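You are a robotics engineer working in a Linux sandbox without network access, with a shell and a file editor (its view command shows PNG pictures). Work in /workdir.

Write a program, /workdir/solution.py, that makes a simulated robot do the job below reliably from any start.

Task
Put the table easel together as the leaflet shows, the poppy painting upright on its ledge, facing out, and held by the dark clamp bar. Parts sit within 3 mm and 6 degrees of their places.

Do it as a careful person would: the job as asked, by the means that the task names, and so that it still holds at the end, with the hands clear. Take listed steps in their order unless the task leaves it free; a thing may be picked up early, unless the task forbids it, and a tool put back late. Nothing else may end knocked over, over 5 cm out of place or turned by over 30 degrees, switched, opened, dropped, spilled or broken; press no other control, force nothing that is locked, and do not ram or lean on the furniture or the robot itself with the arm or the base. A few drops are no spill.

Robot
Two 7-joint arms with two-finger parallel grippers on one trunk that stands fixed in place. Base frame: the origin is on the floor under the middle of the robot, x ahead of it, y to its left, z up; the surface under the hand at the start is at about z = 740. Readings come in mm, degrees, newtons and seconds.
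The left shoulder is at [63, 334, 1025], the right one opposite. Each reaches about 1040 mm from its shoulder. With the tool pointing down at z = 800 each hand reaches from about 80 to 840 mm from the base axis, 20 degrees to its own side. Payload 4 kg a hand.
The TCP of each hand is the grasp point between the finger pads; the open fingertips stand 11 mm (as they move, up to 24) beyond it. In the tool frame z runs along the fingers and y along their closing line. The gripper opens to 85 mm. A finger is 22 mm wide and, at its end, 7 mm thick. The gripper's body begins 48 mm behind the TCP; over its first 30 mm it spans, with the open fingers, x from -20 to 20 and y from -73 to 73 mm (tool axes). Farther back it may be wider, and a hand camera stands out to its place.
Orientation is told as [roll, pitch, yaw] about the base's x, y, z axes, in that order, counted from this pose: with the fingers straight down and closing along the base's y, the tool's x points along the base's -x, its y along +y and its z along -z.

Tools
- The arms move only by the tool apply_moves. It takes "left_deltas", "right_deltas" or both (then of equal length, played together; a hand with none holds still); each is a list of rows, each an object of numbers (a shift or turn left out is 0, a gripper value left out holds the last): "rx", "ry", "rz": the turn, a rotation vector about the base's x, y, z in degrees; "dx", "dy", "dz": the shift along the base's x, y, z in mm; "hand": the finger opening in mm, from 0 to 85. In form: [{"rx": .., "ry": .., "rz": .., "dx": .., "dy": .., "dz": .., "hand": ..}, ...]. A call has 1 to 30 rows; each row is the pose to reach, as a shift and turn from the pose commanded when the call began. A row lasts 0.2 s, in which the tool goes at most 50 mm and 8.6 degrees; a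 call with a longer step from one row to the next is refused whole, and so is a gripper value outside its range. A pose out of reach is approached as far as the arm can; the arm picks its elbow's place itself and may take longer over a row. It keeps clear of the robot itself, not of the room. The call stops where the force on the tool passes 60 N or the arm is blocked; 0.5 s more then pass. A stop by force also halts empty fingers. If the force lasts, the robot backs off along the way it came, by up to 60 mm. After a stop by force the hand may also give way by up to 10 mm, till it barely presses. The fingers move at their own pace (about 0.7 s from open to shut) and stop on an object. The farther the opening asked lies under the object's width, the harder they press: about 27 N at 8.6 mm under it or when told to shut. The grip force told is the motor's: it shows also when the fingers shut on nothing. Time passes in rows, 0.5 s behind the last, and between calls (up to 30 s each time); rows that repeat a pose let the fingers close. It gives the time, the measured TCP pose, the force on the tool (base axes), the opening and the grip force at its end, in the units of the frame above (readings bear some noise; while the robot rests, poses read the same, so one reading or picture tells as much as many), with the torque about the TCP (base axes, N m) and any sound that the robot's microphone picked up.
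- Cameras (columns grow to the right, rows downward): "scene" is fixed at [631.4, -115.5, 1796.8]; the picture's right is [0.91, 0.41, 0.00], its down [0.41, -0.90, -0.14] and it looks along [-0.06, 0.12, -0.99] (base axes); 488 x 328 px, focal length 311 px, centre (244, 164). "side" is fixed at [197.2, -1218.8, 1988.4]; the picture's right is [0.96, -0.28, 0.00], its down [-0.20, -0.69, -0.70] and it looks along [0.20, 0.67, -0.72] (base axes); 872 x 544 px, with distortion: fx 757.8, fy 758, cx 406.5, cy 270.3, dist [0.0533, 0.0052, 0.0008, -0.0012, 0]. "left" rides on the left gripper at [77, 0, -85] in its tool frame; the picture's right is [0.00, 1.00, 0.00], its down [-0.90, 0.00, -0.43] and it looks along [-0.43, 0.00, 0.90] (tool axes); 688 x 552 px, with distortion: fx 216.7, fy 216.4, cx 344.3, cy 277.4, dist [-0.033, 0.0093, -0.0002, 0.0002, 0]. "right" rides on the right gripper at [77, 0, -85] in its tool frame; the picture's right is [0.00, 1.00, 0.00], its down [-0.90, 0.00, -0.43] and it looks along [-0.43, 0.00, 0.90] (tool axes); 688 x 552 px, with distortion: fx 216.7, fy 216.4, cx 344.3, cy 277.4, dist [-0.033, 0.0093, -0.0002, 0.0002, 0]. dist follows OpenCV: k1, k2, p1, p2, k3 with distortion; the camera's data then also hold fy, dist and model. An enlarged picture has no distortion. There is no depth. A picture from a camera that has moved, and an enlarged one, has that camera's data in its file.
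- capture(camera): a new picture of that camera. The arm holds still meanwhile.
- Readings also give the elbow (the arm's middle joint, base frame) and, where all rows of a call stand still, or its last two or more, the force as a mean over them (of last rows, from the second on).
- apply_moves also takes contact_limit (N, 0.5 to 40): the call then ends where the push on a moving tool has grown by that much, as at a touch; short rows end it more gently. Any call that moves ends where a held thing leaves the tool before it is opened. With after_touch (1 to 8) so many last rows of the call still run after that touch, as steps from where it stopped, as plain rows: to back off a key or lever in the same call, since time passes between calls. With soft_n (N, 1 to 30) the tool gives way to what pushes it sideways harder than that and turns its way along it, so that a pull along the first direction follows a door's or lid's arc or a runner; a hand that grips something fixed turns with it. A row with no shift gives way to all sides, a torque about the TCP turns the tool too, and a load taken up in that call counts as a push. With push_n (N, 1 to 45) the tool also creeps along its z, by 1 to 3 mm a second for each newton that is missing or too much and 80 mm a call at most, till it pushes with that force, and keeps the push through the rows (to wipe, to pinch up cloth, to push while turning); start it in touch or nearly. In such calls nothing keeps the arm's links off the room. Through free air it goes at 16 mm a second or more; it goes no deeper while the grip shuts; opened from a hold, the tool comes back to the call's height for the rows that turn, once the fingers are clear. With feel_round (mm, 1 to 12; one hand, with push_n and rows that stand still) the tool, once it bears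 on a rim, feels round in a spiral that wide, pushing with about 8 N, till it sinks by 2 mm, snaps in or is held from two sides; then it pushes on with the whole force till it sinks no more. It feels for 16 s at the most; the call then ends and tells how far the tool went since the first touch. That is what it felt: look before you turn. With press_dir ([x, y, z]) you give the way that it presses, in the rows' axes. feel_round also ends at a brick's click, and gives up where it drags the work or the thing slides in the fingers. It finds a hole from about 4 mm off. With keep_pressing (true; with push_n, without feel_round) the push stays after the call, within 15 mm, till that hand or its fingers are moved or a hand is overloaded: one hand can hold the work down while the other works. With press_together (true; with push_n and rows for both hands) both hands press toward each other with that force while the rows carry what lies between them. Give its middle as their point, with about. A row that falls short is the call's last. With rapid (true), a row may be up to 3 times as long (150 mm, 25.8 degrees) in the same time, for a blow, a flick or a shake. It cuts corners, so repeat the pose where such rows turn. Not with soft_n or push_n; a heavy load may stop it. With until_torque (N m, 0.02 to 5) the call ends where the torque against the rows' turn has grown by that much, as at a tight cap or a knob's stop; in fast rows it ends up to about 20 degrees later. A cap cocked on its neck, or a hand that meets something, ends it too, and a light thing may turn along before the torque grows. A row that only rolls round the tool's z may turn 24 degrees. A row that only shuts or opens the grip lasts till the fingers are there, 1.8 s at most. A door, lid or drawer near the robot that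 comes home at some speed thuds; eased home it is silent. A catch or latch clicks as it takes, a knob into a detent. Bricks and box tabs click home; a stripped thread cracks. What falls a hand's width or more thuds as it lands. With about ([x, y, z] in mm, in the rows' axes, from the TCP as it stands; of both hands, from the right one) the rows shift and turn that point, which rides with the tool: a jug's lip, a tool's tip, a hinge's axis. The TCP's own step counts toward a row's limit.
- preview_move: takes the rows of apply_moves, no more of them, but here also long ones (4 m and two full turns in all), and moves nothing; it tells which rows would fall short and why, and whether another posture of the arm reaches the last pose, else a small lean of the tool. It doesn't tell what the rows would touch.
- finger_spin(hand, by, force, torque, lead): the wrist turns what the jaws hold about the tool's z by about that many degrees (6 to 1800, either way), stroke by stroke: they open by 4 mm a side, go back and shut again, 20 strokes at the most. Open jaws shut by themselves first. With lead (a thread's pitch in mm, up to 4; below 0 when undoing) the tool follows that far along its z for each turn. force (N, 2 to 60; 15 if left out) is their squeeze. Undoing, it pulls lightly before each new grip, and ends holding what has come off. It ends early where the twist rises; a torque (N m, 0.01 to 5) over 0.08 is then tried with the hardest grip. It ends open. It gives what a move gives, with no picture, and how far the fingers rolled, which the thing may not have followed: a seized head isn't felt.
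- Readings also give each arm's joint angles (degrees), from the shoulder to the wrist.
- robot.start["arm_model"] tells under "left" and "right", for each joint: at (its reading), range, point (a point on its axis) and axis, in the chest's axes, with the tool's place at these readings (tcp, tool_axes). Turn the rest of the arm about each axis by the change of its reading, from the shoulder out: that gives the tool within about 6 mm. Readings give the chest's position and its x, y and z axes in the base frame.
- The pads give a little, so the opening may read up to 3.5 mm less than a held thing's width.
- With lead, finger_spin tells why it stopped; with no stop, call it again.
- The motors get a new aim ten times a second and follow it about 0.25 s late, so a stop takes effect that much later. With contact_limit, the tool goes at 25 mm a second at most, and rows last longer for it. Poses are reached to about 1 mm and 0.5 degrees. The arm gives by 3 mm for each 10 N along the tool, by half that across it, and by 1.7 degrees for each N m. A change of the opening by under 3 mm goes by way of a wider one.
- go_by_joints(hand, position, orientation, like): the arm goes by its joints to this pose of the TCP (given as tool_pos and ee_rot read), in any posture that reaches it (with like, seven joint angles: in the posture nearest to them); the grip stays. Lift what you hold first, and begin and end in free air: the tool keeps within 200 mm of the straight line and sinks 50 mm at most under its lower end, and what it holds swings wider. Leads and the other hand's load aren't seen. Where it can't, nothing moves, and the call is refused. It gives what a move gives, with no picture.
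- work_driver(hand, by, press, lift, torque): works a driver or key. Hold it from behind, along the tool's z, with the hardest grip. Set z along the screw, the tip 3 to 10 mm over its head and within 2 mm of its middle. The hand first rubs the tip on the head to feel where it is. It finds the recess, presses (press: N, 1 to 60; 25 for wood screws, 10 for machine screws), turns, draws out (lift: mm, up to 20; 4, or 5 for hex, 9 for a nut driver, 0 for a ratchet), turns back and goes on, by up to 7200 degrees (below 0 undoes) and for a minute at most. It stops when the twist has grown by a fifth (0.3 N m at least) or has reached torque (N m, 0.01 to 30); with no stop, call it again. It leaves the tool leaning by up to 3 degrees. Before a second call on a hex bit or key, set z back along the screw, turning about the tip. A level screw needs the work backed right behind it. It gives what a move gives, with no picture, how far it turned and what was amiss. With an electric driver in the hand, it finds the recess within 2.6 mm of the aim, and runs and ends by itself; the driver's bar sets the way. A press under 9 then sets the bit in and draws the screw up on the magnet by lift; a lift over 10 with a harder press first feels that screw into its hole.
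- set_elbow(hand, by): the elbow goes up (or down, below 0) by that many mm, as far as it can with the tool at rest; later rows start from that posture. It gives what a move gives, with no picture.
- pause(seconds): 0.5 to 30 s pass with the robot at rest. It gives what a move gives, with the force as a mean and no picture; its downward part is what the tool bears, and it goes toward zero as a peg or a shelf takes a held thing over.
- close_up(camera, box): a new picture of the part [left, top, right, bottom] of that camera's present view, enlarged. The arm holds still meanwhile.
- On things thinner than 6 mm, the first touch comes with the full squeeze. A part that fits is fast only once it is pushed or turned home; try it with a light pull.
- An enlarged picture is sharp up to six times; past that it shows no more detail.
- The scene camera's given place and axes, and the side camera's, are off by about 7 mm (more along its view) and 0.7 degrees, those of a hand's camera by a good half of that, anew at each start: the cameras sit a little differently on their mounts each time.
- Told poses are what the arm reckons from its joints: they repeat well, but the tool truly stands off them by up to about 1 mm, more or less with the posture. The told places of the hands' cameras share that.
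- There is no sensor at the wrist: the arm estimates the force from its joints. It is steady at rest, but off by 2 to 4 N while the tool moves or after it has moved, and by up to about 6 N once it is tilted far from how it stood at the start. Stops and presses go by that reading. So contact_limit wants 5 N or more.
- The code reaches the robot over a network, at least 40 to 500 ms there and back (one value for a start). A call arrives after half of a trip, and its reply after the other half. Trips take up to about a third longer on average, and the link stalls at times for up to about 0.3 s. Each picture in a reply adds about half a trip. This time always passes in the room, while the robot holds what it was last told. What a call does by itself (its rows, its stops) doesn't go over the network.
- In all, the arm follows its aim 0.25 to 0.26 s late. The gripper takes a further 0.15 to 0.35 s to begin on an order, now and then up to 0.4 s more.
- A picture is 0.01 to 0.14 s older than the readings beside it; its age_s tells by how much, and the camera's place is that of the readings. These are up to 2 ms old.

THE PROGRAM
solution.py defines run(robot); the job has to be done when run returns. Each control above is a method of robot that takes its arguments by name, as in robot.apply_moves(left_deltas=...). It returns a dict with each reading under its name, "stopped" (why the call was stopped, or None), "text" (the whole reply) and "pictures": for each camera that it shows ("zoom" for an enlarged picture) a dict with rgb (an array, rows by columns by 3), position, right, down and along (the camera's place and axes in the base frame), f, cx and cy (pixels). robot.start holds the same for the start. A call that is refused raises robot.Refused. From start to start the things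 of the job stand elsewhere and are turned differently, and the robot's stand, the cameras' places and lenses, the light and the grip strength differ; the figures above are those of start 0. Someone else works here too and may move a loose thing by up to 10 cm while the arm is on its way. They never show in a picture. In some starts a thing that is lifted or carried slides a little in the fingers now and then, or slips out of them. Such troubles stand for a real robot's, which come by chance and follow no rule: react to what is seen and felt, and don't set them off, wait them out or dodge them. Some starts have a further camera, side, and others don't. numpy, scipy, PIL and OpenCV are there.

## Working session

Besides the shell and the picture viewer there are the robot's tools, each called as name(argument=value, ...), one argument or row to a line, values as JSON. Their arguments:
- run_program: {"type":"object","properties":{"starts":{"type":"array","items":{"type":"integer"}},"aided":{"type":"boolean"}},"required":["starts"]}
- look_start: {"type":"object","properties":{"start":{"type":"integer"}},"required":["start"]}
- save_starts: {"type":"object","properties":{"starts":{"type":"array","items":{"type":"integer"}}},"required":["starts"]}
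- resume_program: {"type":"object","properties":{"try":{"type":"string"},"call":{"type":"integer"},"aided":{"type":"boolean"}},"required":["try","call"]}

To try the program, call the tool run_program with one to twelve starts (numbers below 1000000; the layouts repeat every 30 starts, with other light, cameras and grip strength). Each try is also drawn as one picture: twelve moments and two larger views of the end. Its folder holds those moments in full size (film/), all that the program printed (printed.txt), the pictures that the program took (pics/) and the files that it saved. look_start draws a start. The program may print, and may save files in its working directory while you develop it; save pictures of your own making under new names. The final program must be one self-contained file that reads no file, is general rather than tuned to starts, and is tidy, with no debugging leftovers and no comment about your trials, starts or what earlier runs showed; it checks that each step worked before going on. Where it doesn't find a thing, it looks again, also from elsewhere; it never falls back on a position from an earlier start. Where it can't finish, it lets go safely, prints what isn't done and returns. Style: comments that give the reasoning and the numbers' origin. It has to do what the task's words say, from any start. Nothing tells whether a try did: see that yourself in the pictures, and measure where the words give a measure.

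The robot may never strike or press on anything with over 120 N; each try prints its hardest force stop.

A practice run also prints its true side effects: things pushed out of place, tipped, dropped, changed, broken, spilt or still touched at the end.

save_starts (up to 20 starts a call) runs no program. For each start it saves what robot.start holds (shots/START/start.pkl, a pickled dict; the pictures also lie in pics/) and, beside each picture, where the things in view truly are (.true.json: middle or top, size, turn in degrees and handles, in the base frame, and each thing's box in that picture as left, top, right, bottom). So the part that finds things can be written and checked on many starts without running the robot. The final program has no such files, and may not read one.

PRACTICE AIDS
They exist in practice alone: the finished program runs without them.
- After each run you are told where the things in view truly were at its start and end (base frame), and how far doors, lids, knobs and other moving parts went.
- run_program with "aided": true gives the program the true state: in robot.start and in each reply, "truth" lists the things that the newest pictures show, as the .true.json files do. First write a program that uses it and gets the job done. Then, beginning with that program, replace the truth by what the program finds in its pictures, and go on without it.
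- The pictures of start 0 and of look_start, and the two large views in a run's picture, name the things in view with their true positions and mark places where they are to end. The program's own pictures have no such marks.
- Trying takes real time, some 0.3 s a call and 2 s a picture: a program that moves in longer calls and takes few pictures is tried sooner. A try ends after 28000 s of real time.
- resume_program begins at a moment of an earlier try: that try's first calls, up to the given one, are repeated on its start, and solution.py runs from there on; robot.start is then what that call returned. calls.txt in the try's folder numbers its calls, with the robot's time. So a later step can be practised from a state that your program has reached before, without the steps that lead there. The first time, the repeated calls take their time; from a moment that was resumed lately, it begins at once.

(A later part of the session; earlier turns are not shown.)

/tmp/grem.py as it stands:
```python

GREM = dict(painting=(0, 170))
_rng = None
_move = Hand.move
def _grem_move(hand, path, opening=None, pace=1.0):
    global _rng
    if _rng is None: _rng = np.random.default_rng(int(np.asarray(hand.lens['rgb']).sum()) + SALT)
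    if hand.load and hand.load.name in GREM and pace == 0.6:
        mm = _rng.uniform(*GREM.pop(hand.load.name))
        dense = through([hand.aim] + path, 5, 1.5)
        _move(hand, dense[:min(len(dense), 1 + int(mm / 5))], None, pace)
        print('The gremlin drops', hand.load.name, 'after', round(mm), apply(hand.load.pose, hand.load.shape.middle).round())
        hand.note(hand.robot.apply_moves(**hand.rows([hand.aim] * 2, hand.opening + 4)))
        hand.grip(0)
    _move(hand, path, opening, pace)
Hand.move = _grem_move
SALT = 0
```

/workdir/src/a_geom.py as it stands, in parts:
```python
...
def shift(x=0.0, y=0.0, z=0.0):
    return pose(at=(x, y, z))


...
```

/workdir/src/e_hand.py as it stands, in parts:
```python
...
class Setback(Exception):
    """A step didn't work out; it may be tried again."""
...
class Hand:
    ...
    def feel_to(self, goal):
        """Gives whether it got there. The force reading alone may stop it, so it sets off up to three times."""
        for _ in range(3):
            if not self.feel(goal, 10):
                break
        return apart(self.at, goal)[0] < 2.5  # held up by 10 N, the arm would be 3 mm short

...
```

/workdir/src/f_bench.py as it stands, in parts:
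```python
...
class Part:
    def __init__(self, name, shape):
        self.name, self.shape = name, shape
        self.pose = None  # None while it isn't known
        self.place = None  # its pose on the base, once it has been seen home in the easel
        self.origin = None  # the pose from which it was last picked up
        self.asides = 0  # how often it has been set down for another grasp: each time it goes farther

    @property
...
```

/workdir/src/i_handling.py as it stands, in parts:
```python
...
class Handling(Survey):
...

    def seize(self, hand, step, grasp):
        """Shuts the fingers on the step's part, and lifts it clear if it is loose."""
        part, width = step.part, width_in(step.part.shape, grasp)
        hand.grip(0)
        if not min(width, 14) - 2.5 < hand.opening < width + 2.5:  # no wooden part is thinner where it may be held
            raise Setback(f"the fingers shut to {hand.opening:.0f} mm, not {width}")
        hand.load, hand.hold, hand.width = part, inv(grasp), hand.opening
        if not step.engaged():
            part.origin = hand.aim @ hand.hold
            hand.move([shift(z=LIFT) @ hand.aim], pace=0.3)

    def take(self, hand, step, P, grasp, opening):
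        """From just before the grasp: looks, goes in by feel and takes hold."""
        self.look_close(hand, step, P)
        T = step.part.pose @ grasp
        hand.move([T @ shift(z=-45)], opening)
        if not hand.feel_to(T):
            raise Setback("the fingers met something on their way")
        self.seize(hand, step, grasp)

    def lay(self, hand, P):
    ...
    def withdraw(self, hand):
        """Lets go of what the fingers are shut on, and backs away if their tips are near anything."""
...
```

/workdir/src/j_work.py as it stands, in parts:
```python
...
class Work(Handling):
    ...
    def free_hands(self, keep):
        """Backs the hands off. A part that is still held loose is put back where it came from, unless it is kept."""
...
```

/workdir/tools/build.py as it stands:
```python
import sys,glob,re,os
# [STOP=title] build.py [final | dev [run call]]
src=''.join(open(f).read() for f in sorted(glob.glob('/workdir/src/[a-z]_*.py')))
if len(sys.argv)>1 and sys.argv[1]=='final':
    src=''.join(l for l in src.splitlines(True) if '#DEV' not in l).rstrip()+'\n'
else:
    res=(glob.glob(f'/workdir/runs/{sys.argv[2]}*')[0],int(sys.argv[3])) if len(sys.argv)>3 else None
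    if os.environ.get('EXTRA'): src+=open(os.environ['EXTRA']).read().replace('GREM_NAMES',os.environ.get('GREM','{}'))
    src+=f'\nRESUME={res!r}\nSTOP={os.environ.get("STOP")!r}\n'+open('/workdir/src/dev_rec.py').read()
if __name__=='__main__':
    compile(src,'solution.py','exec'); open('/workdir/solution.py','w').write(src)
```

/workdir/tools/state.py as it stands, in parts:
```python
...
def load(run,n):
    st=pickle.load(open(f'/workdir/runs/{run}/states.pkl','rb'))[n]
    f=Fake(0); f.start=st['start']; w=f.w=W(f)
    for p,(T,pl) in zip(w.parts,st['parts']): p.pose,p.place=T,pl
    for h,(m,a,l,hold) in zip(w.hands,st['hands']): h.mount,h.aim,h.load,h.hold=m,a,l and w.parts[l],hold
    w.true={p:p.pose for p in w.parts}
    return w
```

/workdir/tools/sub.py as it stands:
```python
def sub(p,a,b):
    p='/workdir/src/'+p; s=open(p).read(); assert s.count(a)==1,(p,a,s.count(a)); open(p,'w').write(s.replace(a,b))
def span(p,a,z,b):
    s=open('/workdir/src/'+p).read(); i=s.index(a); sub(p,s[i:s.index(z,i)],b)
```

```bash
cd /workdir && cat src/h_steps.py src/d_kin.py
```

```text
# ---------------------------------------------------------------------------
# The leaflet's steps: where each part belongs, and how it may be held on the way there
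# ---------------------------------------------------------------------------

SOCKET_Z, FOOT_Z = 38.0, 4.0  # the mouth and the floor of the base's sockets
TIP_Z, SHOULDER_Z = 258.0, 240.0  # on a post
HALF_TURNS = [np.eye(4), turn(z=180), turn(x=180), turn(y=180)]


def pinch(x, y, z, side, tilt, width):
    """A grasp: the tool closing along a part's x, with the middle of its fingertips' end at x, y, z.

    It leans out to one side by tilt, with the camera on that side.
    """
    return shift(x, y, z) @ turn(x=-side * tilt) @ turn(z=-90 * side) @ DOWN @ shift(z=-fingertip(width))


def width_in(shape, grasp):
    return round(np.ptp(shape.corners @ grasp[:3, 1]))


def upper_axis(P):
    """Which of a part's own axes points up."""
    return max((way * axis for axis in (X, Y, Z) for way in (1, -1)), key=lambda axis: P[2, :3] @ axis)


def passing_grasps(shape, up, new_up):
    """Rows of like grasps, from a part's middle outward, that come from above both now and with new_up pointing up.

    To tip it over, the hand leans half-way toward that side. A peg that has rolled up to a wall
    may be taken askew, as it turns with the closing fingers, and with their very edge.
    """
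    body, yaws = (shape.solids[0], (0, 22, -22, 45)) if shape is PEG else (shape.corners, (0,))
    leans = [(tilt, apply(turn(*(yaw + quarter) * up), np.roll(up, 1)))
             for yaw in yaws for tilt in (0, 20, 35) for quarter in (0, 90, 180, 270)]
    for tilt, along in leans if new_up @ up else [(tilt, new_up) for tilt in (45, 35, 55)]:
        axes, across = np.array([up, along]), np.cross(along, up)
        half, width = np.ptp(body @ axes.T, axis=0) / 2, round(np.ptp(shape.corners @ across))
        middle = ((body @ axes.T).min(0) + half) @ axes + ((shape.corners @ across).min() + width / 2) * across
        lean = np.array([np.cos(np.radians(tilt)), np.sin(np.radians(tilt))])
        outs = sorted(itertools.product(*(np.arange(-3, max(-2, reach - 10), 7) for reach in half)), key=sum)
        # The fingertips' corners stay 2 mm off the board.
        tips = [middle + np.maximum(out, 11 * lean[::-1] + 2 - half) @ axes
                for out in outs + [(-3, 7)] * (tilt == 0) if width < 70 and (half - out).min() < 30]
        for closing in (across, -across):
            tool = np.c_[np.cross(lean @ axes, closing), closing, -lean @ axes]
            yield [pose(tool, tip) @ shift(z=-fingertip(width)) for tip in tips]


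class Step:
    way = np.array([0.0, 0.0, -1.0])  # in which the part goes in, in the easel's axes
    side = None  # of the hand that has to do it, if only one can
    push = 8.0  # N, to bring it home
    hover = 30.0  # mm before its mouth, where it is first looked at
    # Where to try if it catches (mm, across its way): steps of a little less than the tightest joint's play.
    asides = 0.45 * np.array([(0, 0), (0, 0), (0, 0), (0, 1), (0, -1), (1, 0), (-1, 0),
                              (1, 1), (-1, -1), (1, -1), (-1, 1)])
    # Each kind of step also tells its depth (mm from the mouth to the seat), its marks (points of the part
    # by which its place is judged) and its sights (from where the other hand watches, best first: so far
    # round to its own side, and so high, in degrees).

    def __init__(self, bench, part, carriers):
        self.bench, self.part, self.carriers = bench, part, carriers
        self.title = part.name

    @property
    def rims(self):
        """How far short of its seat the part meets edges on which it may catch."""
        return [self.depth]

    def lying(self):
        return self.part.pose

    def alike(self):
        """The poses that the part can't be told from."""
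        return [self.part.pose]

    def next_up(self):
        """The part's axes that it should be tipped up to; none if it rests on a side from which it can be taken.

        The fingers can't span its length, so from any other side it goes by way of standing on end.
        """
        if any(P[2, 2] > 0.7 for P in self.alike()):
            return []
        return [Z] if upper_axis(self.part.pose) @ Y else [Y, -Y]

    def direction(self):
        return self.bench.base.pose[:3, :3] @ self.way

    def short_of_seat(self, mm):
        return shift(*(-mm * self.direction())) @ self.seat()

    def lead_in(self):
        """The last poses of the carry."""
        return [self.short_of_seat(self.depth + self.hover)]

    def to_go(self):
        return gap(self.part.pose, self.seat())[:3] @ self.direction()

    def off(self, mm):
        """Distance and angle of the part from the pose so far short of its seat."""
        T = self.short_of_seat(mm)
        misses = apply(self.part.pose, self.marks) - apply(T, self.marks)
        return np.linalg.norm(misses, axis=1).max(), apart(T, self.part.pose)[1]

    def known(self):
        return all(each.pose is not None for each in [self.part, *self.carriers])

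    def engaged(self):
        """Whether the part is so far in that it stays there by itself."""
        if not self.known():
            return False
        dist, angle = self.off(self.to_go())
        return self.to_go() < self.rims[-1] - 4 and dist < 10 and angle < 15

    def seated(self):
        """Sideways its joint holds it truer than a picture can tell, so the depth decides. The task allows 3 mm."""
        misses = apply(self.part.pose, self.marks) - apply(self.seat(), self.marks)
        return self.engaged() and np.abs(misses @ self.direction()).max() < 2.2


class PostStep(Step):
    depth, push = SOCKET_Z - FOOT_Z, 6.0
    marks = [(0, 0, 0), (0, 0, HOLE_Z)]
    sights = [(20, 30), (40, 40), (40, 55)]

    def __init__(self, bench, part, side):
        super().__init__(bench, part, [bench.base])
        self.side, self.title = side, ("right post", "left post")[side > 0]

    def seat(self):
        return self.bench.base.pose @ shift(0, self.side * POST_Y, FOOT_Z)

    def mouths(self):
        return apply(self.seat(), [(0, 0, self.depth)])

    def alike(self):
        return [self.part.pose @ S for S in HALF_TURNS[:2]]

    def next_up(self):
        return []

    def grasps(self, side):
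        """Lists of grasps; a later list is for when no grasp of an earlier one will do."""
        # Held at a slant, a lying post comes upright by half a turn of the wrist. The fingertips reach far
        # beyond its middle where battens lift it. Lying on a narrow side, it is taken the other way across.
        for yaw, width, height in ((90 - 90 * side, 20, 14), (-90, 14, 20), (90, 14, 20)):
            for beyond in (height / 2 + 5, height / 2 - 2):
                yield [turn(z=yaw) @ pinch(0, 11 * np.cos(np.radians(tilt)) - beyond, z, 1, tilt, width)
                       for z in (82, 100, 120) for tilt in (50, 45, 55, 40, 60)]


class PegStep(Step):
    depth, push, hover = 18.0, 4.0, 14.0
    marks = [(0, 0, 0)]
    sights = [(10, 25), (25, 30), (40, 45)]
    asides = 2.5 * Step.asides  # its round tip finds the hole from 1.5 mm off
    lean = 25.0  # the peg is round: turned about its axis, the hand leans past the post

    def __init__(self, bench, part, post, side):
        super().__init__(bench, part, [post, bench.base])
        self.side, self.title = side, ("right peg", "left peg")[side > 0]
        self.way = np.array([0.0, -side, 0.0])

    @property
    def rims(self):
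        return [self.depth - 5]  # a tip that catches is 2 mm in, and the post gives by 3 mm

    def seat(self):
        return self.carriers[0].pose @ shift(0, 7 * self.side, HOLE_Z) @ turn(z=90 - 90 * self.side)

    def mouths(self):
        return apply(self.seat(), [(0, 0, 0)])

    def lying(self):
        # The highlight on its brass pin blurs its tilt and height: it lies level, or stands on its head.
        P = self.part.pose
        axes, stance, height = (self.bench.base.pose, turn(x=-90), 18) if self.next_up() else (P, np.eye(4), 7)
        lowest = self.bench.floor(P[:3, 3]) + height
        return levelled(pose(axes[:3, :3], P[:3, 3]), P[2, 3] if P[2, 3] > lowest + 4 else lowest) @ stance

    def alike(self):
        return [self.lying() @ turn(y=way * self.lean) for way in (1, -1)]

    def next_up(self):
        return [X, -X, Z, -Z] if upper_axis(self.part.pose) @ Y else []

    def grasps(self, side):
        # By the outer end of its head and leaning outward, so that the 22 mm wide fingers stop short of the post.
        for way in (-side, side):  # to the front if it can: behind, the camera comes close to the painting
            yield [turn(y=way * self.lean) @ pinch(0, 12.3, -1.0, 1, 13, 14)]


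class BarStep(Step):
    """A bar that goes over both posts, down to a height above their feet."""

    marks = [(0, -POST_Y, 0), (0, POST_Y, 0)]
    sights = [(10, 20), (25, 20), (45, 20), (65, 15), (80, 20), (40, 40)]
    asides = 0.7 * np.outer((0, 0, 0, 1, -1, 2, -2, 0.5, -0.5, 1.5, -1.5), (0, 1))  # fore and aft the posts taper

    def __init__(self, bench, part, height):
        super().__init__(bench, part, bench.posts)
        self.height, self.depth = height, TIP_Z - height

    @property
    def rims(self):
        return [height - self.height for height in (TIP_Z, SHOULDER_Z) if height > self.height]

    def short_of_seat(self, mm):
        left, right = (post.pose @ shift(z=self.height + mm) for post in self.carriers)
        up = self.bench.base.pose[:3, 2]
        back = unit(np.cross(left[:3, 3] - right[:3, 3], up))
        return pose(np.c_[back, np.cross(up, back), up], (left + right)[:3, 3] / 2)

    def seat(self):
        return self.short_of_seat(0)

    def mouths(self):
        return np.array([apply(post.pose, (0, 0, TIP_Z)) for post in self.carriers])

    def alike(self):
        return [self.part.pose @ S for S in HALF_TURNS[:4 if self.part.shape is RAIL else 1]]

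    def grasps(self, side):
        x, width = self.part.shape.middle[0], np.ptp(self.part.shape.corners[:, 0])
        # The fingertips end just above the bar's underside, or higher where something is in the way.
        if self.part.shape is LEDGE:
            # Low between the posts there is no room for the camera: the hand leans in from outside.
            for z in (4, 8):
                yield [pinch(x, side * y, z, side, tilt, width) for y, tilt in ((72, 30), (60, 30), (82, 25), (92, 20))]
        else:
            # High over a distant easel the arm only reaches with the hand leaning to its own side.
            for z in (2, 5, 8):
                yield [pinch(x, way * y, z + 11 * np.sin(np.radians(tilt)), way, tilt, width)
                       for way, y, tilt in ((side, 0, 0), (-side, 0, 0), (side, 10, 12), (side, 20, 22),
                                            (side, 30, 0), (side, -25, 0), (side, -25, 12))]


class PaintingStep(Step):
    depth, push = 10.0, 4.0  # from the top of the ledge's lip
    marks = [(0, 0, 0), (0, 0, 120)]
    sights = [(65, 35), (45, 45), (80, 45)]

    def __init__(self, bench, part):
        super().__init__(bench, part, [bench.ledge, *bench.posts])

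    def seat(self):
        # Its foot just behind the lip (x = -42) and its top just before the posts (x = -10), by half its
        # thickness and half a mm: only so can the clamp's tab pass it.
        foot = apply(self.bench.ledge.pose, (-36.5, 0, 15))
        top = np.mean([apply(post.pose, (-15.7, 0, 201)) for post in self.bench.posts], 0)
        upright = levelled(shift(*foot) @ pose(self.bench.ledge.pose[:3, :3]), foot[2])
        back, _, up = apply(inv(upright), top)
        return upright @ turn(y=np.degrees(np.arctan2(back, up)))

    def engaged(self):
        return super().engaged() and self.to_go() > -4  # lower than the groove's floor, it has passed beside it

    def seated(self):
        return self.off(0)[0] < 2.8  # nothing holds it sideways

    def lead_in(self):
        over = self.short_of_seat(self.depth + self.hover)
        return [shift(*-60 * self.bench.base.pose[:3, 0]) @ over, over]

    def mouths(self):
        return apply(self.seat(), [(0, -90, 10), (0, 90, 10)])

    def grasps(self, side):
        # Over the middle of its top edge, 22 mm deep: it hangs straight, and the rear finger fits between the posts.
        yield [pinch(0, 0, 98, way, tilt, 10) for way, tilt in ((side, 0), (-side, 0), (side, 15))]

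    def edges(self):
        """Places on its top and side edges, with the axes of a tool that takes it there once it has fallen flat."""
        # On the top edge, the fingers have to pass between or beside the posts, and close by they lean away from them.
        places = [(30, 120, 0), (40, 120, -15), *((90, z, 90) for z in (60, 80, 45, 100, 30)),
                  (80, 120, 15), (90, 106, 60), (90, 112, 90)]
        grasps = [pinch(0, 0, 120, 1, 0, 10)]
        grasps += [pinch(0, y * side, z, side, tilt, 10) for y, z, tilt in places for side in (1, -1)]
        return [grasp @ shift(z=fingertip(10)) @ roll for grasp in grasps for roll in HALF_TURNS[:2]]


def leaflet_steps(bench):
    sides = (1, -1)
    on_pegs = HOLE_Z + 7  # the pegs' heads are 14 mm thick
    on_painting = on_pegs + 14 + 118  # the groove's floor, and the leaning painting
    return ([PostStep(bench, post, side) for post, side in zip(bench.posts, sides)]
            + [PegStep(bench, peg, post, side) for peg, post, side in zip(bench.pegs, bench.posts, sides)]
            + [BarStep(bench, bench.ledge, on_pegs), PaintingStep(bench, bench.painting),
               BarStep(bench, bench.clamp, on_painting), BarStep(bench, bench.rail, SHOULDER_Z)])


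# ---------------------------------------------------------------------------
# The arm's kinematics, to choose postures that stay clear of the joint limits
# ---------------------------------------------------------------------------

EASY = 12.0  # the highest strain (see Chain.strain) that a planned posture may have


def wound_up(q):
    """Which rows of joint angles have the shoulder or the wrist turned over, as they get by degrees in long use."""
    return (np.abs(q[:, 0]) > 90) | (np.abs(q[:, 2]) > 110) | (np.abs(q[:, 4]) > 90) | (q[:, 5] < 0)


class Chain:
    def __init__(self, model, chest):
        self.zero = np.array(model["at"], float)
        self.low, self.high = np.array(model["range"], float).T
        self.points = apply(chest, model["point"])
        self.axes = unit(model["axis"]) @ chest[:3, :3].T
        axes = Rotation.from_matrix(np.array(model["tool_axes"]).T).as_matrix()
        self.tool = chest @ pose(axes, model["tcp"])
        self.cross = np.array([np.cross(np.eye(3), a) for a in self.axes])

    def forward(self, q):
        """For rows of joint angles: tool poses, joint points and joint axes."""
        angle = np.radians(q - self.zero)[:, :, None, None]
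        turns = np.eye(3) + np.sin(angle) * self.cross + (1 - np.cos(angle)) * (self.cross @ self.cross)
        R, t = np.tile(np.eye(3), (len(q), 1, 1)), np.zeros((len(q), 3))
        points, axes = [], []
        for i in range(7):
            points.append(R @ self.points[i] + t)
            axes.append(R @ self.axes[i])
            R = R @ turns[:, i]
            t = points[-1] - R @ self.points[i]
        T = np.tile(np.eye(4), (len(q), 1, 1))
        T[:, :3, :3], T[:, :3, 3] = R, t
        return T @ self.tool, np.stack(points, 1), np.stack(axes, 1)

    def solve(self, goal, q, rounds):
        """Damped least squares from each row of q; gives the angles and which rows got there."""
        for _ in range(rounds):
            T, points, axes = self.forward(q)
            # 300 mm (the wrist-to-tool length) weigh as much as one radian.
            miss = np.c_[(goal[:3, 3] - T[:, :3, 3]) / 300,
                         np.radians(rotvec(goal[:3, :3] @ T[:, :3, :3].transpose(0, 2, 1)))]
            Jt = np.concatenate([np.cross(axes, T[:, None, :3, 3] - points) / 300, axes], 2)
            step = (Jt @ np.linalg.solve(Jt.transpose(0, 2, 1) @ Jt + 1e-3 * np.eye(6), miss[..., None]))[..., 0]
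            step /= np.maximum(1, np.abs(step).max(1, keepdims=True) / 0.5)
            q = np.clip(q + np.degrees(step), self.low, self.high)
        return q, np.linalg.norm(miss, axis=1) < 0.01

    def strain(self, q):
        """Grows near joint limits and the straight wrist, and with a low or inward elbow."""
        room = np.minimum(q - self.low, self.high - q)
        elbow = self.forward(q)[1][:, 3]
        outward = elbow[:, 1] * np.sign(self.points[0, 1])
        return ((np.maximum(0, 1 - room / 30) ** 2).sum(1) * 10
                + np.maximum(0, 1 - q[:, 5] / 25) ** 2 * 6
                + np.maximum(0, 1 - (elbow[:, 2] - self.points[1, 2]) / 400) ** 2 * 5
                + np.maximum(0, 1 - outward / 330) ** 2 * 5)

    def raised(self, T, level):
        """The tool lifted to that height, and drawn in where the arm (735 mm to the wrist) would all but stretch."""
        rise = max(0, level - T[2, 3])
        wrist = apply(T, (0, 0, -310)) + (0, 0, rise) - self.points[1]
        beyond = np.linalg.norm(wrist[:2]) - np.sqrt(max(0, 690 ** 2 - wrist[2] ** 2))
        return shift(*-np.clip(beyond, 0, 0.7 * rise) * unit(wrist[:2]), rise) @ T

    def postures(self, path):
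        """Postures at path[0] from which the whole path can be followed, with their strain, best first."""
        seeds = np.array([[a, 35, b, 90, 0, 70, c]
                          for a, b in ((-40, -60), (0, -30), (20, 0), (40, 30), (80, 60))
                          for c in (-120, 0, 120)], float)
        first, ok = self.solve(path[0], seeds, 30)
        first = first[ok & ~wound_up(first)]
        worst = self.follow(first, path) if len(first) else np.zeros(0)
        order = [i for i in np.argsort(worst) if np.isfinite(worst[i])]
        return first[order], worst[order]

    def manages(self, path, limit=EASY):
        return (self.postures(path)[1] < limit).any()

    def follow(self, q, path):
        """Tracks a path from each row of q, as the arm does. Gives the worst strains (inf where it falls short)."""
        worst, at_first = np.zeros(len(q)), self.strain(q)
        for T in through(path, 60, 15):
            q, ok = self.solve(T, q, 4)
            ok |= np.allclose(T, path[0])  # there it is, even if a joint reads a little past its limit
            strain = self.strain(q)
            at_first = np.minimum(at_first, strain)  # getting out of a strained posture is no strain
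            worst = np.where(ok, np.maximum(worst, strain * (strain > at_first + 1)), np.inf)
            if np.isinf(worst).all():
                break
        return np.maximum(worst, self.strain(q))
```

```bash
cd /workdir && cat src/c_vision.py
```

```text
# ---------------------------------------------------------------------------
# Seeing: shapes are fitted to the edges in the hand cameras' pictures
# ---------------------------------------------------------------------------

MOUNT_DOUBT = [4] * 3 + [0.8] * 3  # how far a camera sits off its told place
POSTURE_DOUBT = [0.3] * 3 + [0.07] * 3  # how far the arm's reckoning changes from posture to posture

# What is known of a thing beforehand: its pose, with six deviations (own axes) about a pivot.
# A rider goes along with the first thing of a fit, and its deviations are its play on that.
Guess = collections.namedtuple("Guess", "shape pose doubt pivot rider", defaults=[False])
# What the pictures say: its pose, the share of its outline that they bear out, and the samples in view.
Sighting = collections.namedtuple("Sighting", "pose support samples")
SEEN = 0.68  # a true fit has this share of its outline borne out, a chance one less
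SURE = 0.93  # with this share there is no need to look for a better one
SCATTER = (qmc.Halton(6, scramble=False).random(1000) - 0.5) * 3.5  # evenly spread, with a deviation of 1


def best_of(sightings):
    return max(filter(None, sightings), key=lambda sighting: sighting.support, default=None)


class View:
    """One picture by a hand's camera; blockers are the hands' (shape, pose) when it was taken."""

    def __init__(self, picture, hand, blockers):
        self.f, self.centre = picture["f"], np.array([picture["cx"], picture["cy"]]) - 0.5
        rgb = np.asarray(picture["rgb"])
        if "dist" in picture:
            ideal = np.array([[self.f, 0, self.centre[0]], [0, self.f, self.centre[1]], [0, 0, 1]])
            lens = ideal.copy()
            lens[1, 1] = picture["fy"]
            rgb = cv2.undistort(rgb, lens, np.asarray(picture["dist"], float), None, ideal)
        self.rgb = cv2.GaussianBlur(rgb.astype(np.float32), (0, 0), 0.7)
        self.size = np.array(rgb.shape[1::-1])
        # The camera's axes are told more finely than the tool's angles.
        axes = Rotation.from_matrix(np.c_[picture["right"], picture["down"], picture["along"]]).as_matrix()
        self.tool = pose(axes @ MOUNT[:3, :3].T, hand.at[:3, 3])
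        self.hand, self.blockers, self.jitter = hand, blockers, np.zeros(6)
        self.place()

    def place(self):
        self.camera = moved(self.tool @ self.hand.mount, self.jitter)

    def project(self, points):
        """Pixel positions and depths."""
        local = apply(inv(self.camera), points)
        return local[..., :2] / np.maximum(local[..., 2:], 1) * self.f + self.centre, local[..., 2]

    def contains(self, pixels, depth):
        return (depth > 30) & ((pixels > 4) & (pixels < self.size - 5)).all(-1)

    def colours(self, pixels):
        return cv2.remap(self.rgb, pixels.astype(np.float32), None, cv2.INTER_LINEAR, borderMode=cv2.BORDER_REPLICATE)


def visible_edges(view, shape, T, others):
    """The edge samples that should show: their numbers, their places on the shape, and which are outlines."""
    eye = apply(inv(T), view.camera[:3, 3])
    sight = unit(eye - shape.points)
    facing1, facing2 = (sight * shape.normal1).sum(1), (sight * shape.normal2).sum(1)
    bend = (shape.normal1 * shape.normal2).sum(1)
    outline = facing1 * facing2 <= 0
    crease = (np.minimum(facing1, facing2) > 0.12) & (bend < 0.6)
    which = np.nonzero(np.where(shape.is_rim, facing1 > 0.25, outline | crease)
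                       & (np.abs((sight * shape.tangents).sum(1)) < 0.985)
                       & view.contains(*view.project(apply(T, shape.points))))[0]
    which = which[~shape.hides(shape.points[which], eye, -0.15)]
    for things, grown in ((others, -0.15), (view.blockers, 1.0)):
        for other, O in things:
            rel = inv(O) @ T
            which = which[~other.hides(apply(rel, shape.points[which]), apply(rel, eye), grown)]
    # A rounded edge shows inside the sharp one: at the tangent if an outline, else mid-way round.
    middle = (shape.normal1 + shape.normal2)[which]
    across = unit(np.cross(sight[which], shape.tangents[which]))
    across *= np.sign((across * middle).sum(1, keepdims=True))
    out = np.where(outline[which, None], across, unit(middle))
    points = shape.points[which] + shape.rounding[which, None] * (out - middle / (1 + bend[which, None]))
    # Between its pale faces and its slate sides, the painting's creases stand out as well as an outline.
    return which, points, (outline | shape.is_rim | (shape is PAINTING))[which]


class Trace:
    """A shape's edges in one view, with the colour steps found across each, within reach mm."""

    def __init__(self, view, shape, T, others, reach):
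        self.view = view
        which, self.points, self.outline = visible_edges(view, shape, T, others)
        if not len(which):
            return
        pixels, depth = view.project(apply(T, self.points))
        along = unit(view.project(apply(T, self.points + shape.tangents[which]))[0] - pixels)
        self.normal = along[:, ::-1] * (1, -1)
        self.scale = view.f / depth  # pixels a mm
        span = int(np.clip(reach * np.median(self.scale), 3, 90)) + 2
        steps = np.arange(-span, span + 1)
        line = pixels[:, None] + steps[:, None] * self.normal[:, None]
        profile = sum(view.colours(line + k * along[:, None]) for k in (-1.5, 0, 1.5)) / 3
        slope = np.linalg.norm(profile[:, 2:] - profile[:, :-2], axis=2) / 2
        before, here, after = slope[:, :-2], slope[:, 1:-1], slope[:, 2:]
        # Steps count by contrast, so that edges in the shade weigh as much as lit ones.
        contrast = here / (profile[:, 2:-2].mean(2) + 60)
        peaks = np.where((here >= before) & (here > after), contrast, 0)
        best = np.argsort(-peaks, axis=1)[:, :5]
        fine = steps[2:-2] + 0.5 * (before - after) / np.minimum(before - 2 * here + after, -1e-6)
        self.found = np.take_along_axis(fine, best, 1) + (pixels * self.normal).sum(1, keepdims=True)
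        self.strength = np.clip((np.take_along_axis(peaks, best, 1) - 0.02) / 0.06, 0, 1)
        # The samples of one edge share their errors: a long edge counts by the root of its length.
        edge = shape.edge[which]
        self.weight = np.where(self.outline, 1.0, 0.25) / np.sqrt(np.bincount(edge)[edge])

    def match(self, T, width):
        """Each sample's best step: how far off it is (pixels) and how well it agrees (0 to 1)."""
        pixels, _ = self.view.project(apply(T, self.points))
        miss = self.found - (pixels * self.normal).sum(1, keepdims=True)
        agree = self.strength / (1 + (miss / np.hypot(width * self.scale, 1.0)[:, None]) ** 2) ** 2
        best = agree.argmax(1)[:, None]
        return np.take_along_axis(miss, best, 1)[:, 0], np.take_along_axis(agree, best, 1)[:, 0]

    def equations(self, T, pivot, width):
        """Weighted slopes and misses, for small moves of the thing, of this view and of the camera on its mount."""
        camera, tool_axes = self.view.camera, self.view.tool[:3, :3]
        miss, agree = self.match(T, width)
        points = apply(T, self.points)
        local = apply(inv(camera), points)
        slope = np.c_[self.normal, -(self.normal * local[:, :2]).sum(1) / local[:, 2]]
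        slope = slope * self.scale[:, None] @ camera[:3, :3].T  # pixels a mm, base axes
        spin, sway = (np.radians(np.cross(arm, slope)) for arm in (points - apply(T, pivot), camera[:3, 3] - points))
        weight = np.sqrt(self.weight * agree) / np.hypot(0.7, 0.3 * width * self.scale)
        return np.c_[slope, spin, -slope, sway, -slope @ tool_axes, sway @ tool_axes] * weight[:, None], miss * weight


def belief(miss, doubt, axes=np.eye(3), slopes=np.eye(6)):
    """Weighted slopes and misses that draw a pose to where it is believed to be."""
    weights = np.kron(np.eye(2), axes.T) / np.asarray(doubt, float)[:, None]
    return weights @ slopes, weights @ miss


def beliefs(guesses, poses):
    """For each guess: which poses it bears on, and its equations."""
    for i, (guess, T) in enumerate(zip(guesses, poses)):
        believed, drag = guess.pose @ shift(*guess.pivot), np.eye(6) * guess.rider
        if guess.rider:
            believed = poses[0] @ inv(guesses[0].pose) @ believed
            drag[:3, 3:] = np.radians(np.cross(np.eye(3), believed[:3, 3] - apply(poses[0], guesses[0].pivot))).T
        miss = gap(T @ shift(*guess.pivot), believed)
        yield [i, 0], belief(miss, guess.doubt, believed[:3, :3], np.c_[np.eye(6), -drag])


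def least_squares(terms, count):
    """Small moves for so many poses, from terms that each give some poses' numbers and their equations."""
    H, b = np.zeros((6 * count, 6 * count)), np.zeros(6 * count)
    for numbers, (slopes, misses) in terms:
        index = (6 * np.array(numbers)[:, None] + np.arange(6)).ravel()
        slopes = slopes[:, :len(index)]
        np.add.at(H, np.ix_(index, index), slopes.T @ slopes)
        np.add.at(b, index, slopes.T @ misses)
    return np.linalg.solve(H, b).reshape(-1, 6)


def fit(views, guesses, others, reach, calibrated=()):
    """Fits the guessed things, up to reach mm off, to the views; others only hide them.

    Robust least squares over the things' poses, a small shift of each view and the camera
    mounts of the hands that are to be calibrated. Gives a Sighting for each guess.
    """
    poses = [guess.pose for guess in guesses]
    number = {each: len(guesses) + k for k, each in enumerate([*views, *calibrated])}
    for width in [w for w in (16, 8, 4, 2) if w <= reach] + [1.0, 0.5]:
        placed = [(guess.shape, T) for guess, T in zip(guesses, poses)]
        traces = [(i, Trace(view, *placed[i], others + placed[:i] + placed[i + 1:], 1.5 * width + 0.5))
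                  for i in range(len(guesses)) for view in views]
        traces = [(i, trace) for i, trace in traces if len(trace.points)]
        for _ in range(4):
            terms = list(beliefs(guesses, poses))
            terms += [([number[view]], belief(-view.jitter, POSTURE_DOUBT)) for view in views]
            terms += [([number[hand]], belief(gap(hand.mount, MOUNT), MOUNT_DOUBT)) for hand in calibrated]
            terms += [([i] + [number[each] for each in (trace.view, trace.view.hand) if each in number],
                       trace.equations(poses[i], guesses[i].pivot, width)) for i, trace in traces]
            step = least_squares(terms, len(guesses) + len(number))
            poses = [moved(T @ shift(*guess.pivot), g) @ inv(shift(*guess.pivot))
                     for guess, T, g in zip(guesses, poses, step)]
            for hand in calibrated:
                hand.mount = moved(hand.mount, step[number[hand]])
            for view in views:
                view.jitter = view.jitter + step[number[view]]
                view.place()
    sightings = []
    for i, T in enumerate(poses):
        borne_out, total, samples = 0.0, 1e-9, 0
        for trace in (trace for k, trace in traces if k == i):
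            weight = trace.weight * trace.outline
            borne_out += weight @ (trace.match(T, 1.0)[1] > 0.2)
            total, samples = total + weight.sum(), samples + trace.outline.sum()
        sightings.append(Sighting(T, borne_out / total, samples))
    DEV.fitted(views, guesses, others, sightings, None)  #DEV
    for view in views:
        view.jitter = np.zeros(6)
        view.place()
    return sightings


def edge_maps(view, blur, known):
    """For eight directions of an edge's normal: how strong a colour step lies within blur pixels.

    Steps that the known things account for are left out.
    """
    explained = np.zeros(view.rgb.shape[:2], np.uint8)
    for shape, T in known:
        which, points, _ = visible_edges(view, shape, T, [thing for thing in known if thing[1] is not T])
        ends = [view.project(apply(T, points + way * shape.tangents[which]))[0] for way in (-2, 2)]
        cv2.polylines(explained, np.stack(ends, 1).round().astype(np.int32), False, 1, 3)
    dx, dy = (cv2.Sobel(view.rgb, cv2.CV_32F, *order, scale=1 / 8) for order in ((1, 0), (0, 1)))
    light = view.rgb.mean(2) + 60
    maps = []
    for angle in np.arange(8) * np.pi / 8:
        across = np.linalg.norm(dx * np.cos(angle) + dy * np.sin(angle), axis=2)
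        along = np.linalg.norm(dy * np.cos(angle) - dx * np.sin(angle), axis=2)
        strength = np.clip(((across - 1.5 * along) / light - 0.02) / 0.08, 0, 1).astype(np.float32)
        strength[explained > 0] = 0
        spread = cv2.dilate(strength, cv2.getStructuringElement(cv2.MORPH_ELLIPSE, (2 * int(blur / 2) + 1,) * 2))
        maps.append(cv2.GaussianBlur(spread, (0, 0), blur / 2))
    return np.array(maps)


def edge_score(view, maps, points, tangents):
    """How well rows of edge samples fall on the maps' steps; out of view they count as chance would."""
    pixels, depth = view.project(points)
    ahead = view.project(points + tangents)[0] - pixels
    way = np.round(np.arctan2(ahead[..., 0], -ahead[..., 1]) * 8 / np.pi).astype(int) % 8
    cell = np.clip(pixels.round().astype(int), 0, view.size - 1)
    return np.where(view.contains(pixels, depth), maps[way, cell[..., 1], cell[..., 0]], 0.15).mean(-1)


def likeliest(views, shape, expected, candidates, known, count=3):
    """Coarse search among poses in which a shape shows much the same edges as in the expected one."""
    candidates, scores = np.array(candidates), np.zeros(len(candidates))
    axes, places = candidates[:, :3, :3].transpose(0, 2, 1), candidates[:, None, :3, 3]
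    for view in views:
        which, _, outline = visible_edges(view, shape, expected, known)
        which = which[outline][::max(1, outline.sum() // 80)]
        if len(which) > 10:
            depth = np.median(view.project(apply(expected, shape.points[which]))[1])
            maps = edge_maps(view, max(1.5, 1.5 * view.f / depth), known)
            scores += edge_score(view, maps, shape.points[which] @ axes + places, shape.tangents[which] @ axes)
    corners, found = shape.corners @ axes + places, []
    for _ in range(count):
        best = scores.argmax()
        found.append(candidates[best])
        scores[np.linalg.norm(corners - corners[best], axis=2).max(1) < 4] = -1
    return found


def locate(views, guess, others, candidates=()):
    """The best sighting of one thing. A fit may lock onto neighbouring edges, so a poor one is begun anew.

    That is with a wider reach, and from the likeliest of many poses: within the guess's doubt, and those given.
    """
    first = fit(views, [guess], others, 4)[0]
    if first.support > SURE or first.samples < 20:
        return first
    about = guess.pose @ shift(*guess.pivot)
    spread = [about @ moved(np.eye(4), g) @ inv(shift(*guess.pivot)) for g in SCATTER * guess.doubt]
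    starts = likeliest(views, guess.shape, guess.pose, spread + list(candidates), others)
    second = best_of(fit(views, [guess], others, 16)
                     + [fit(views, [guess._replace(pose=T)], others, 2)[0] for T in starts])
    return second if second.support > first.support + 0.03 else first  # these may stray: they must do clearly better


def wooden(rgb):
    """Wood, even dark or overexposed, is a quarter redder than blue; the table and the board are not."""
    return rgb[..., 0] > 1.22 * rgb[..., 2] + 4


def likely_poses(views, shape, stance, area, known, count):
    """Coarse search for a shape that rests on one side (stance) in a level area (its corners), at any yaw.

    Compares the edges of its upper faces with the first view's on a grid; the best places then
    slide along that view's rays, and all the views choose their height.
    """
    upward = np.maximum(shape.normal1 @ stance[2, :3], shape.normal2 @ stance[2, :3])
    sideways = np.minimum(shape.normal1 @ stance[2, :3], shape.normal2 @ stance[2, :3])
    # The painting is so thin that its whole outline shows, and its slate edge hardly stands out from the board.
    which = np.nonzero((upward > 0.1) & (sideways < 0.1) | (shape is PAINTING) & (shape.points[:, 0] < -4.9))[0]
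    which = which[::max(1, len(which) // 60)]
    corners = apply(stance, shape.corners)
    low, high = corners.min(0), corners.max(0)
    top = np.r_[(low + high)[:2] / 2, high[2]]
    points, tangents = apply(stance, shape.points[which]) - top, shape.tangents[which] @ stance[:3, :3].T
    pitch = np.clip(shape.radius / 20, 2.5, 10)
    maps = [edge_maps(view, max(1.5, 0.8 * pitch * view.f / view.project(area.mean(0))[1]), known) for view in views]

    def score(v, spots, yaw):
        return edge_score(views[v], maps[v], spots[:, None] + apply(turn(z=yaw), points), apply(turn(z=yaw), tangents))

    xs, ys = (np.arange(area[:, k].min(), area[:, k].max(), pitch) for k in (0, 1))
    spots = np.array([(x, y, area[0, 2] + high[2] - low[2]) for x in xs for y in ys])
    spots = spots[views[0].contains(*views[0].project(spots))]
    if shape is not PAINTING:
        columns, rows = views[0].project(spots)[0].round().astype(int).T
        spots = spots[wooden(views[0].rgb[rows, columns])]
    if not len(spots):
        return []
    yaws = np.arange(0, 360, 5 if shape.radius > 50 else 15)
    scores = np.array([score(0, spots, yaw) for yaw in yaws])
    found = []
    while len(found) < 6 * count and scores.max() > 0.15:
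        y, s = np.unravel_index(scores.argmax(), scores.shape)
        scores[np.ix_(np.abs((yaws - yaws[y] + 180) % 360 - 180) <= 2 * yaws[1],
                      np.linalg.norm(spots - spots[s], axis=1) < 2.5 * pitch)] = 0
        ray = views[0].camera[:3, 3] - spots[s]
        rises = np.arange(-12, 41, 3.0)
        slid = spots[s] + rises[:, None] * ray / ray[2]
        joint = np.mean([score(v, slid, yaws[y]) for v in range(len(views))], 0) - np.abs(rises) / 1000
        found.append((joint.max(), shift(*slid[joint.argmax()]) @ turn(z=yaws[y]) @ shift(*-top) @ stance))
    return [T for _, T in sorted(found, key=lambda entry: -entry[0])[:count]]
```

View /workdir/v/r_278_measure.png

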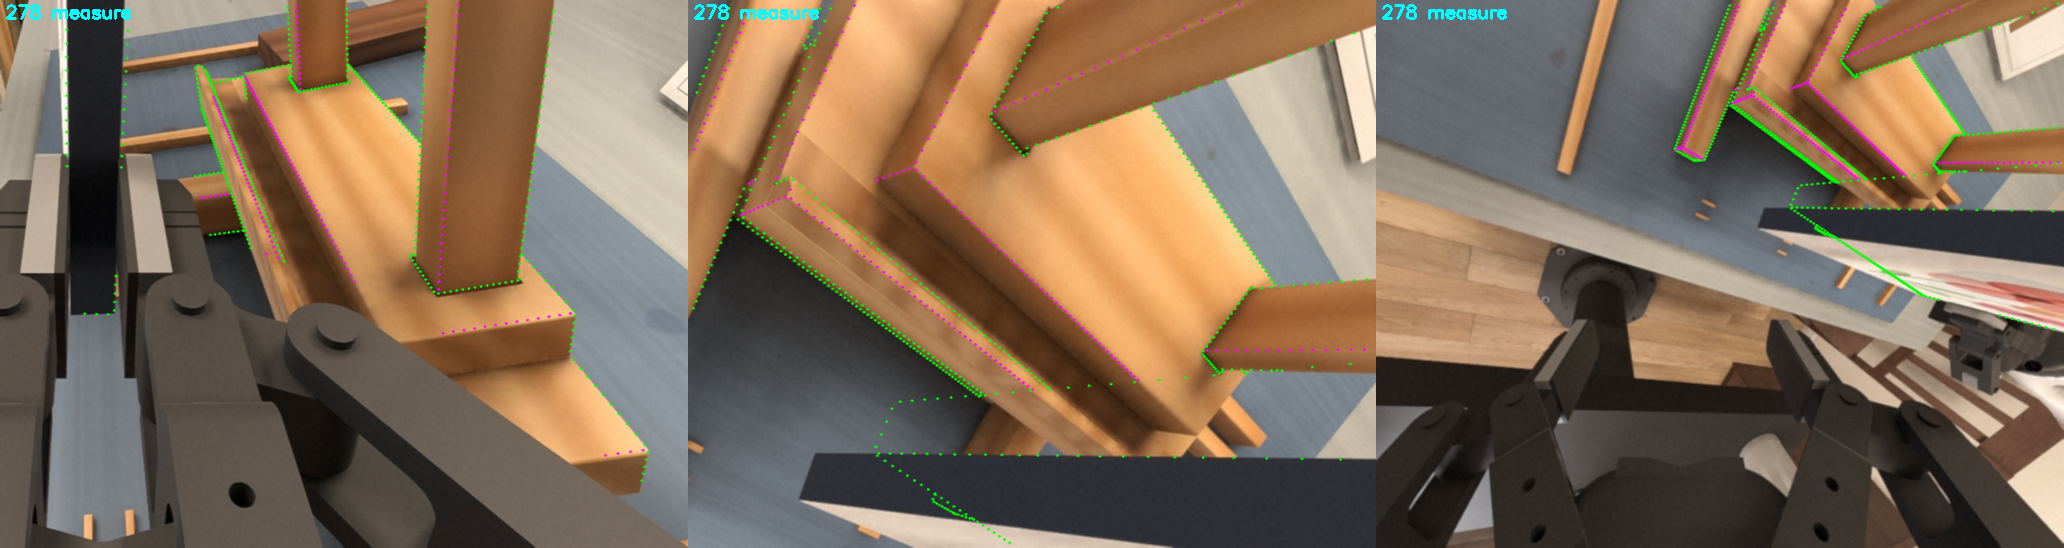

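```bash
cd /workdir && grep -n -i -E "checkpoint|The painting|scoop|INSPECT" runs/054_start177/dev.txt | tail -30; cat runs/054_start177/printed.txt | tail; cat src/dev_rec.py
```

```text
122:CHECKPOINT 51 cpu 82
153:INSPECT left post 83 (array([-0.21, -0.06,  1.09, -0.23,  0.14,  0.52]), np.True_)
154:CHECKPOINT 83 cpu 88
185:INSPECT right post 115 (array([-0.09, -0.75,  1.06, -0.18, -0.1 ,  0.96]), np.True_)
186:CHECKPOINT 115 cpu 93
228:INSPECT left peg 154 (array([ 0.14,  0.56,  0.07, -3.17, -1.34,  0.54]), np.True_)
229:CHECKPOINT 154 cpu 96
272:INSPECT right peg 194 (array([ 0.34, -0.5 , -0.17,  3.47,  0.17,  1.09]), np.True_)
273:CHECKPOINT 194 cpu 100
318:INSPECT ledge 231 (array([ 0.5 , -0.41, -0.16,  0.27, -2.88, -0.03]), np.True_)
319:CHECKPOINT 231 cpu 106
336:The painting: it slipped out of the fingers.
364:CHECKPOINT 256 cpu 136
370:scoop right [0. 0. 0.] 15 0 None False
371:scoop right [0. 0. 0.] 10 0 None False
373:scoop right [0. 0. 0.] 7 8 2 (array([   0.  , -107.15,   30.  ]), array([-0.09,  0.82, -0.57]))
388:The painting: the painting isn't to be seen where it should be.
421:CHECKPOINT 292 cpu 173
427:scoop right [0. 0. 0.] 15 0 None False
429:scoop right [0. 0. 0.] 10 8 2 (array([   0.  , -104.15,   30.  ]), array([-0.05,  0.82, -0.57]))
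470:INSPECT painting 329 (array([ 0.57, -0.71,  0.31, -0.06,  0.19, -0.24]), np.True_)
471:CHECKPOINT 329 cpu 182
515:INSPECT clamp bar 364 (array([-0.56,  0.04, -0.62, -0.14,  1.85, -0.04]), np.True_)
516:CHECKPOINT 364 cpu 188
554:INSPECT top rail 395 (array([-1.75,  0.6 ,  0.4 ,  0.03, -0.99,  0.47]), np.True_)
555:CHECKPOINT 395 cpu 195
The gremlin drops painting 0.13 [ 609. -274.  943.]
The painting: it slipped out of the fingers.
The painting: the painting isn't to be seen where it should be.
The easel is together and has been checked.
cpu 203 real 1582

import pickle, time, os, sys, traceback
np.set_printoptions(precision=2, suppress=True, linewidth=220)
class DEV:
    draw = None
    last = None
    @staticmethod
    def fitted(views, guesses, others, sightings, H):
        DEV.last = (views, guesses, others, sightings, H, [v.camera for v in views], [v.jitter for v in views])
    @staticmethod
    def show(tag):
        if DEV.draw: DEV.draw(tag)
    @staticmethod
    def compare(part, seen=None, tag=''):
        if part.pose is None: print(tag, part.name, 'NOT FOUND'); return
        T = seen.pose if seen else part.pose
        c = apply(T, part.shape.middle)
        cands = [t for t in (DEV.rec.truth or []) if t['name'].endswith(part.name)]
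        t = min(cands, key=lambda t: np.linalg.norm(c - t['centre']), default=None)
        print(tag, part.name, c, rotvec(T[:3, :3]), seen and (round(float(seen.support), 2), int(seen.samples)), 'err', t and c - t['centre'])
    @staticmethod
    def scene(views, bench):
        if DEV.draw:
            DEV.last = (views, [Guess(s, T, 0, 0) for s, T in bench.things()], [], [Sighting(T, 0, 0) for s, T in bench.things()], None, [v.camera for v in views], None)
            DEV.draw('scene')
def log(*a, **k): print(*a, **k)
class Rec:
    def __init__(s, robot, old=None):
        s.robot = robot; s.Refused = robot.Refused; s.old = old
        s.start = old['calls'][0][2] if old else robot.start
        s.n = 0; s.states = {}; s.state = old['state'] if old else None; s.h = 'left'
        if RESUME and not old:
            s.state = pickle.load(open(RESUME[0] + '/states.pkl', 'rb'))[RESUME[1]]
            s.start = {**s.state['start'], **{k: v for k, v in s.start.items() if k not in ('pictures', 'arm_model')}}
        if s.state: s.n = s.state['n']; s.states[s.n] = s.state
        s.calls = [('start', {}, s.start)]; s.truth = s.start.get('truth')
        DEV.rec = s
    def __getattr__(s, name):
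        def call(**kw):
            if s.old:
                if len(s.calls) >= len(s.old['calls']): raise SystemExit('log ends')
                n0, kw0, r = s.old['calls'][len(s.calls)]
                if n0 != name: raise SystemExit(f'replay differs at {s.n+1}: {n0} / {name}')
            else:
                try: r = getattr(s.robot, name)(**kw)
                except s.Refused as e: r = str(e)
            s.calls.append((name, kw, r))
            if isinstance(r, str): print('   REFUSED', name, r); raise s.Refused(r)
            s.n += 1
            s.truth = r.get('truth') or s.truth
            if 'fall short' in r.get('text', '') and name == 'preview_move': print('   PREVIEW', r['text'][:200])
            if 'clock' in r:
                h = kw.get('hand') or ('left' if 'left_deltas' in kw else 'right' if 'right_deltas' in kw else s.h); s.h = h
                extra = [l for l in r['text'].split('\n') if not l.startswith(('left_', 'right_', 'chest', 'clock', 'left joints', 'right joints'))]
                print(f'   #{s.n} t={r["clock"]} {h[0]}', name[:5], r[h+'_tool_pos'], r[h+'_ee_rot'], 'F', r[h+'_contact_force'], 'o', r[h+'_opening'], r[h+'_gripper_force'], 'J', [int(a) for a in r[h+'_joint angles']], {k: v for k, v in kw.items() if k in ('contact_limit', 'push_n', 'soft_n')} or '', *extra)
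            return r
        return call
def _checkpoint(w):
    start = {**DEV.rec.start, **w.hands[0].readings, 'pictures': {k: DEV.rec.start['pictures'][k] for k in ('left', 'right')}}
    DEV.rec.states[DEV.rec.n] = dict(n=DEV.rec.n, start=start, parts=[(None if p.pose is None else p.pose.copy(), p.place) for p in w.parts],
        hands=[(h.mount, h.aim, h.load and w.parts.index(h.load), h.hold) for h in w.hands])
    print('CHECKPOINT', DEV.rec.n, 'cpu', round(time.process_time()))
_survey, _put_in = Work.survey, Work.put_in
def _dev_survey(w):
    st = DEV.rec.state
    if not st:
        _survey(w); _checkpoint(w); return
    for p, (T, f) in zip(w.parts, st['parts']): p.pose, p.place = T, (f if np.ndim(f) else inv(st["parts"][1][0]) @ T if f else None)
    for h, (m, a, l, hold) in zip(w.hands, st['hands']): h.mount, h.aim, h.load, h.hold = m, a, l and w.parts[l], hold
def _dev_put_in(w, step, **k):
    _put_in(w, step, **k); _checkpoint(w)
    if STOP and step.title.startswith(STOP): raise SystemExit
Work.survey, Work.put_in = _dev_survey, _dev_put_in
_recover, _pick = Work.recover, Work.pick
def _dev_recover(w, *a, **k):
    _recover(w, *a, **k); _checkpoint(w)
def _dev_pick(w, step):
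    try: return _pick(w, step)
    except Setback as e:
        if 'no way to take' in str(e) and hasattr(DEV.rec, 'calls'):
            DEV.noway = getattr(DEV, 'noway', 0) + 1
            if DEV.noway > 1: raise SystemExit('The end: no way to take it')
        raise
Work.recover, Work.pick = _dev_recover, _dev_pick
_run = run
def run(robot):
    offline = 'offline' in vars(type(robot))
    rec = Rec(robot, robot.offline if offline else None)
    t0 = time.time()
    real = sys.stdout
    if not offline: sys.stdout = open('dev.txt', 'w')
    try: _run(rec)
    except SystemExit as e: print(e)
    except Exception: traceback.print_exc(file=sys.stdout)
    finally:
        print('cpu', round(time.process_time()), 'real', round(time.time() - t0))
        if not offline:
            for name, data in (('log.pkl', dict(calls=rec.calls, state=rec.state)), ('states.pkl', rec.states)):
                with open(name, 'wb') as f: pickle.dump(data, f)
            sys.stdout.close(); sys.stdout = real
            print(''.join(l for l in open('dev.txt') if l.startswith(('The ', 'cpu', 'Not', 'Trace')))[-500:])
```

```bash
cd /workdir && cp -r src src_bak055 && python3 - <<'E'
exec(open('tools/sub.py').read())
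sub('f_bench.py','''        self.origin = None  # the pose from which it was last picked up
''','''        self.origin = None  # the pose from which it was last picked up
        self.hoist = 0.0  # how far one edge had been raised by then, if it was scooped up
''')
sub('i_handling.py','''    def seize(self, hand, step, grasp):''','''    def seize(self, hand, step, grasp, hoist=0.0):''')
sub('i_handling.py','''            part.origin = hand.aim @ hand.hold
''','''            part.origin, part.hoist = hand.aim @ hand.hold, hoist
''')
sub('i_handling.py','''        hand.feel_to(T)
        self.withdraw(hand)
''','''        hand.feel_to(shift(z=-hand.load.hoist) @ T)
        self.withdraw(hand)
''')
sub('i_handling.py','''                self.seize(hand, step, grasp)
                return True''','''                self.seize(hand, step, grasp, (lifted - drawn)[2, 3])
                return True''')
E
cat > /tmp/putback.py <<'E'

_m = Work.measure
_cnt = [0]
def _measure(w, hand, step, watchers):
    if step.part is w.painting and _cnt[0] < 1:
        _cnt[0] += 1
        w.free_hands(keep=False)
        raise Setback("test put back")
    return _m(w, hand, step, watchers)
Work.measure = _measure
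E
STOP=painting EXTRA=/tmp/putback.py python3 tools/build.py dev 054_start177 256; sed -n 254,260p runs/054_start177/calls.txt | cut -c1-200; cat tools/grem.py
```

```text
254 483.9 s preview_move
255 486.2 s apply_moves
256 486.3 s close_up
257 512.9 s preview_move
258 515.8 s apply_moves
259 516.0 s close_up
260 516.7 s preview_move

GREM = GREM_NAMES
_rng, _dropped = None, set()
_move = Hand.move
def _grem_move(hand, path, opening=None, pace=1.0):
    global _rng
    if _rng is None: _rng = np.random.default_rng(int(np.asarray(hand.lens['rgb']).sum()))
    if hand.load and hand.load.name in GREM and pace == 0.6 and id(hand.load) not in _dropped:
        _dropped.add(id(hand.load))
        if _rng.random() < GREM[hand.load.name]:
            dense = through([hand.aim] + path, 5, 1.5)
            f = 0.8 * _rng.random() ** 2
            _move(hand, dense[:1 + int(f * len(dense))], None, pace)
            print('The gremlin drops', hand.load.name, round(f, 2), apply(hand.load.pose, hand.load.shape.middle).round())
            hand.note(hand.robot.apply_moves(**hand.rows([hand.aim] * 2, hand.opening + 6)))
            hand.grip(0)
    _move(hand, path, opening, pace)
Hand.move = _grem_move
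```

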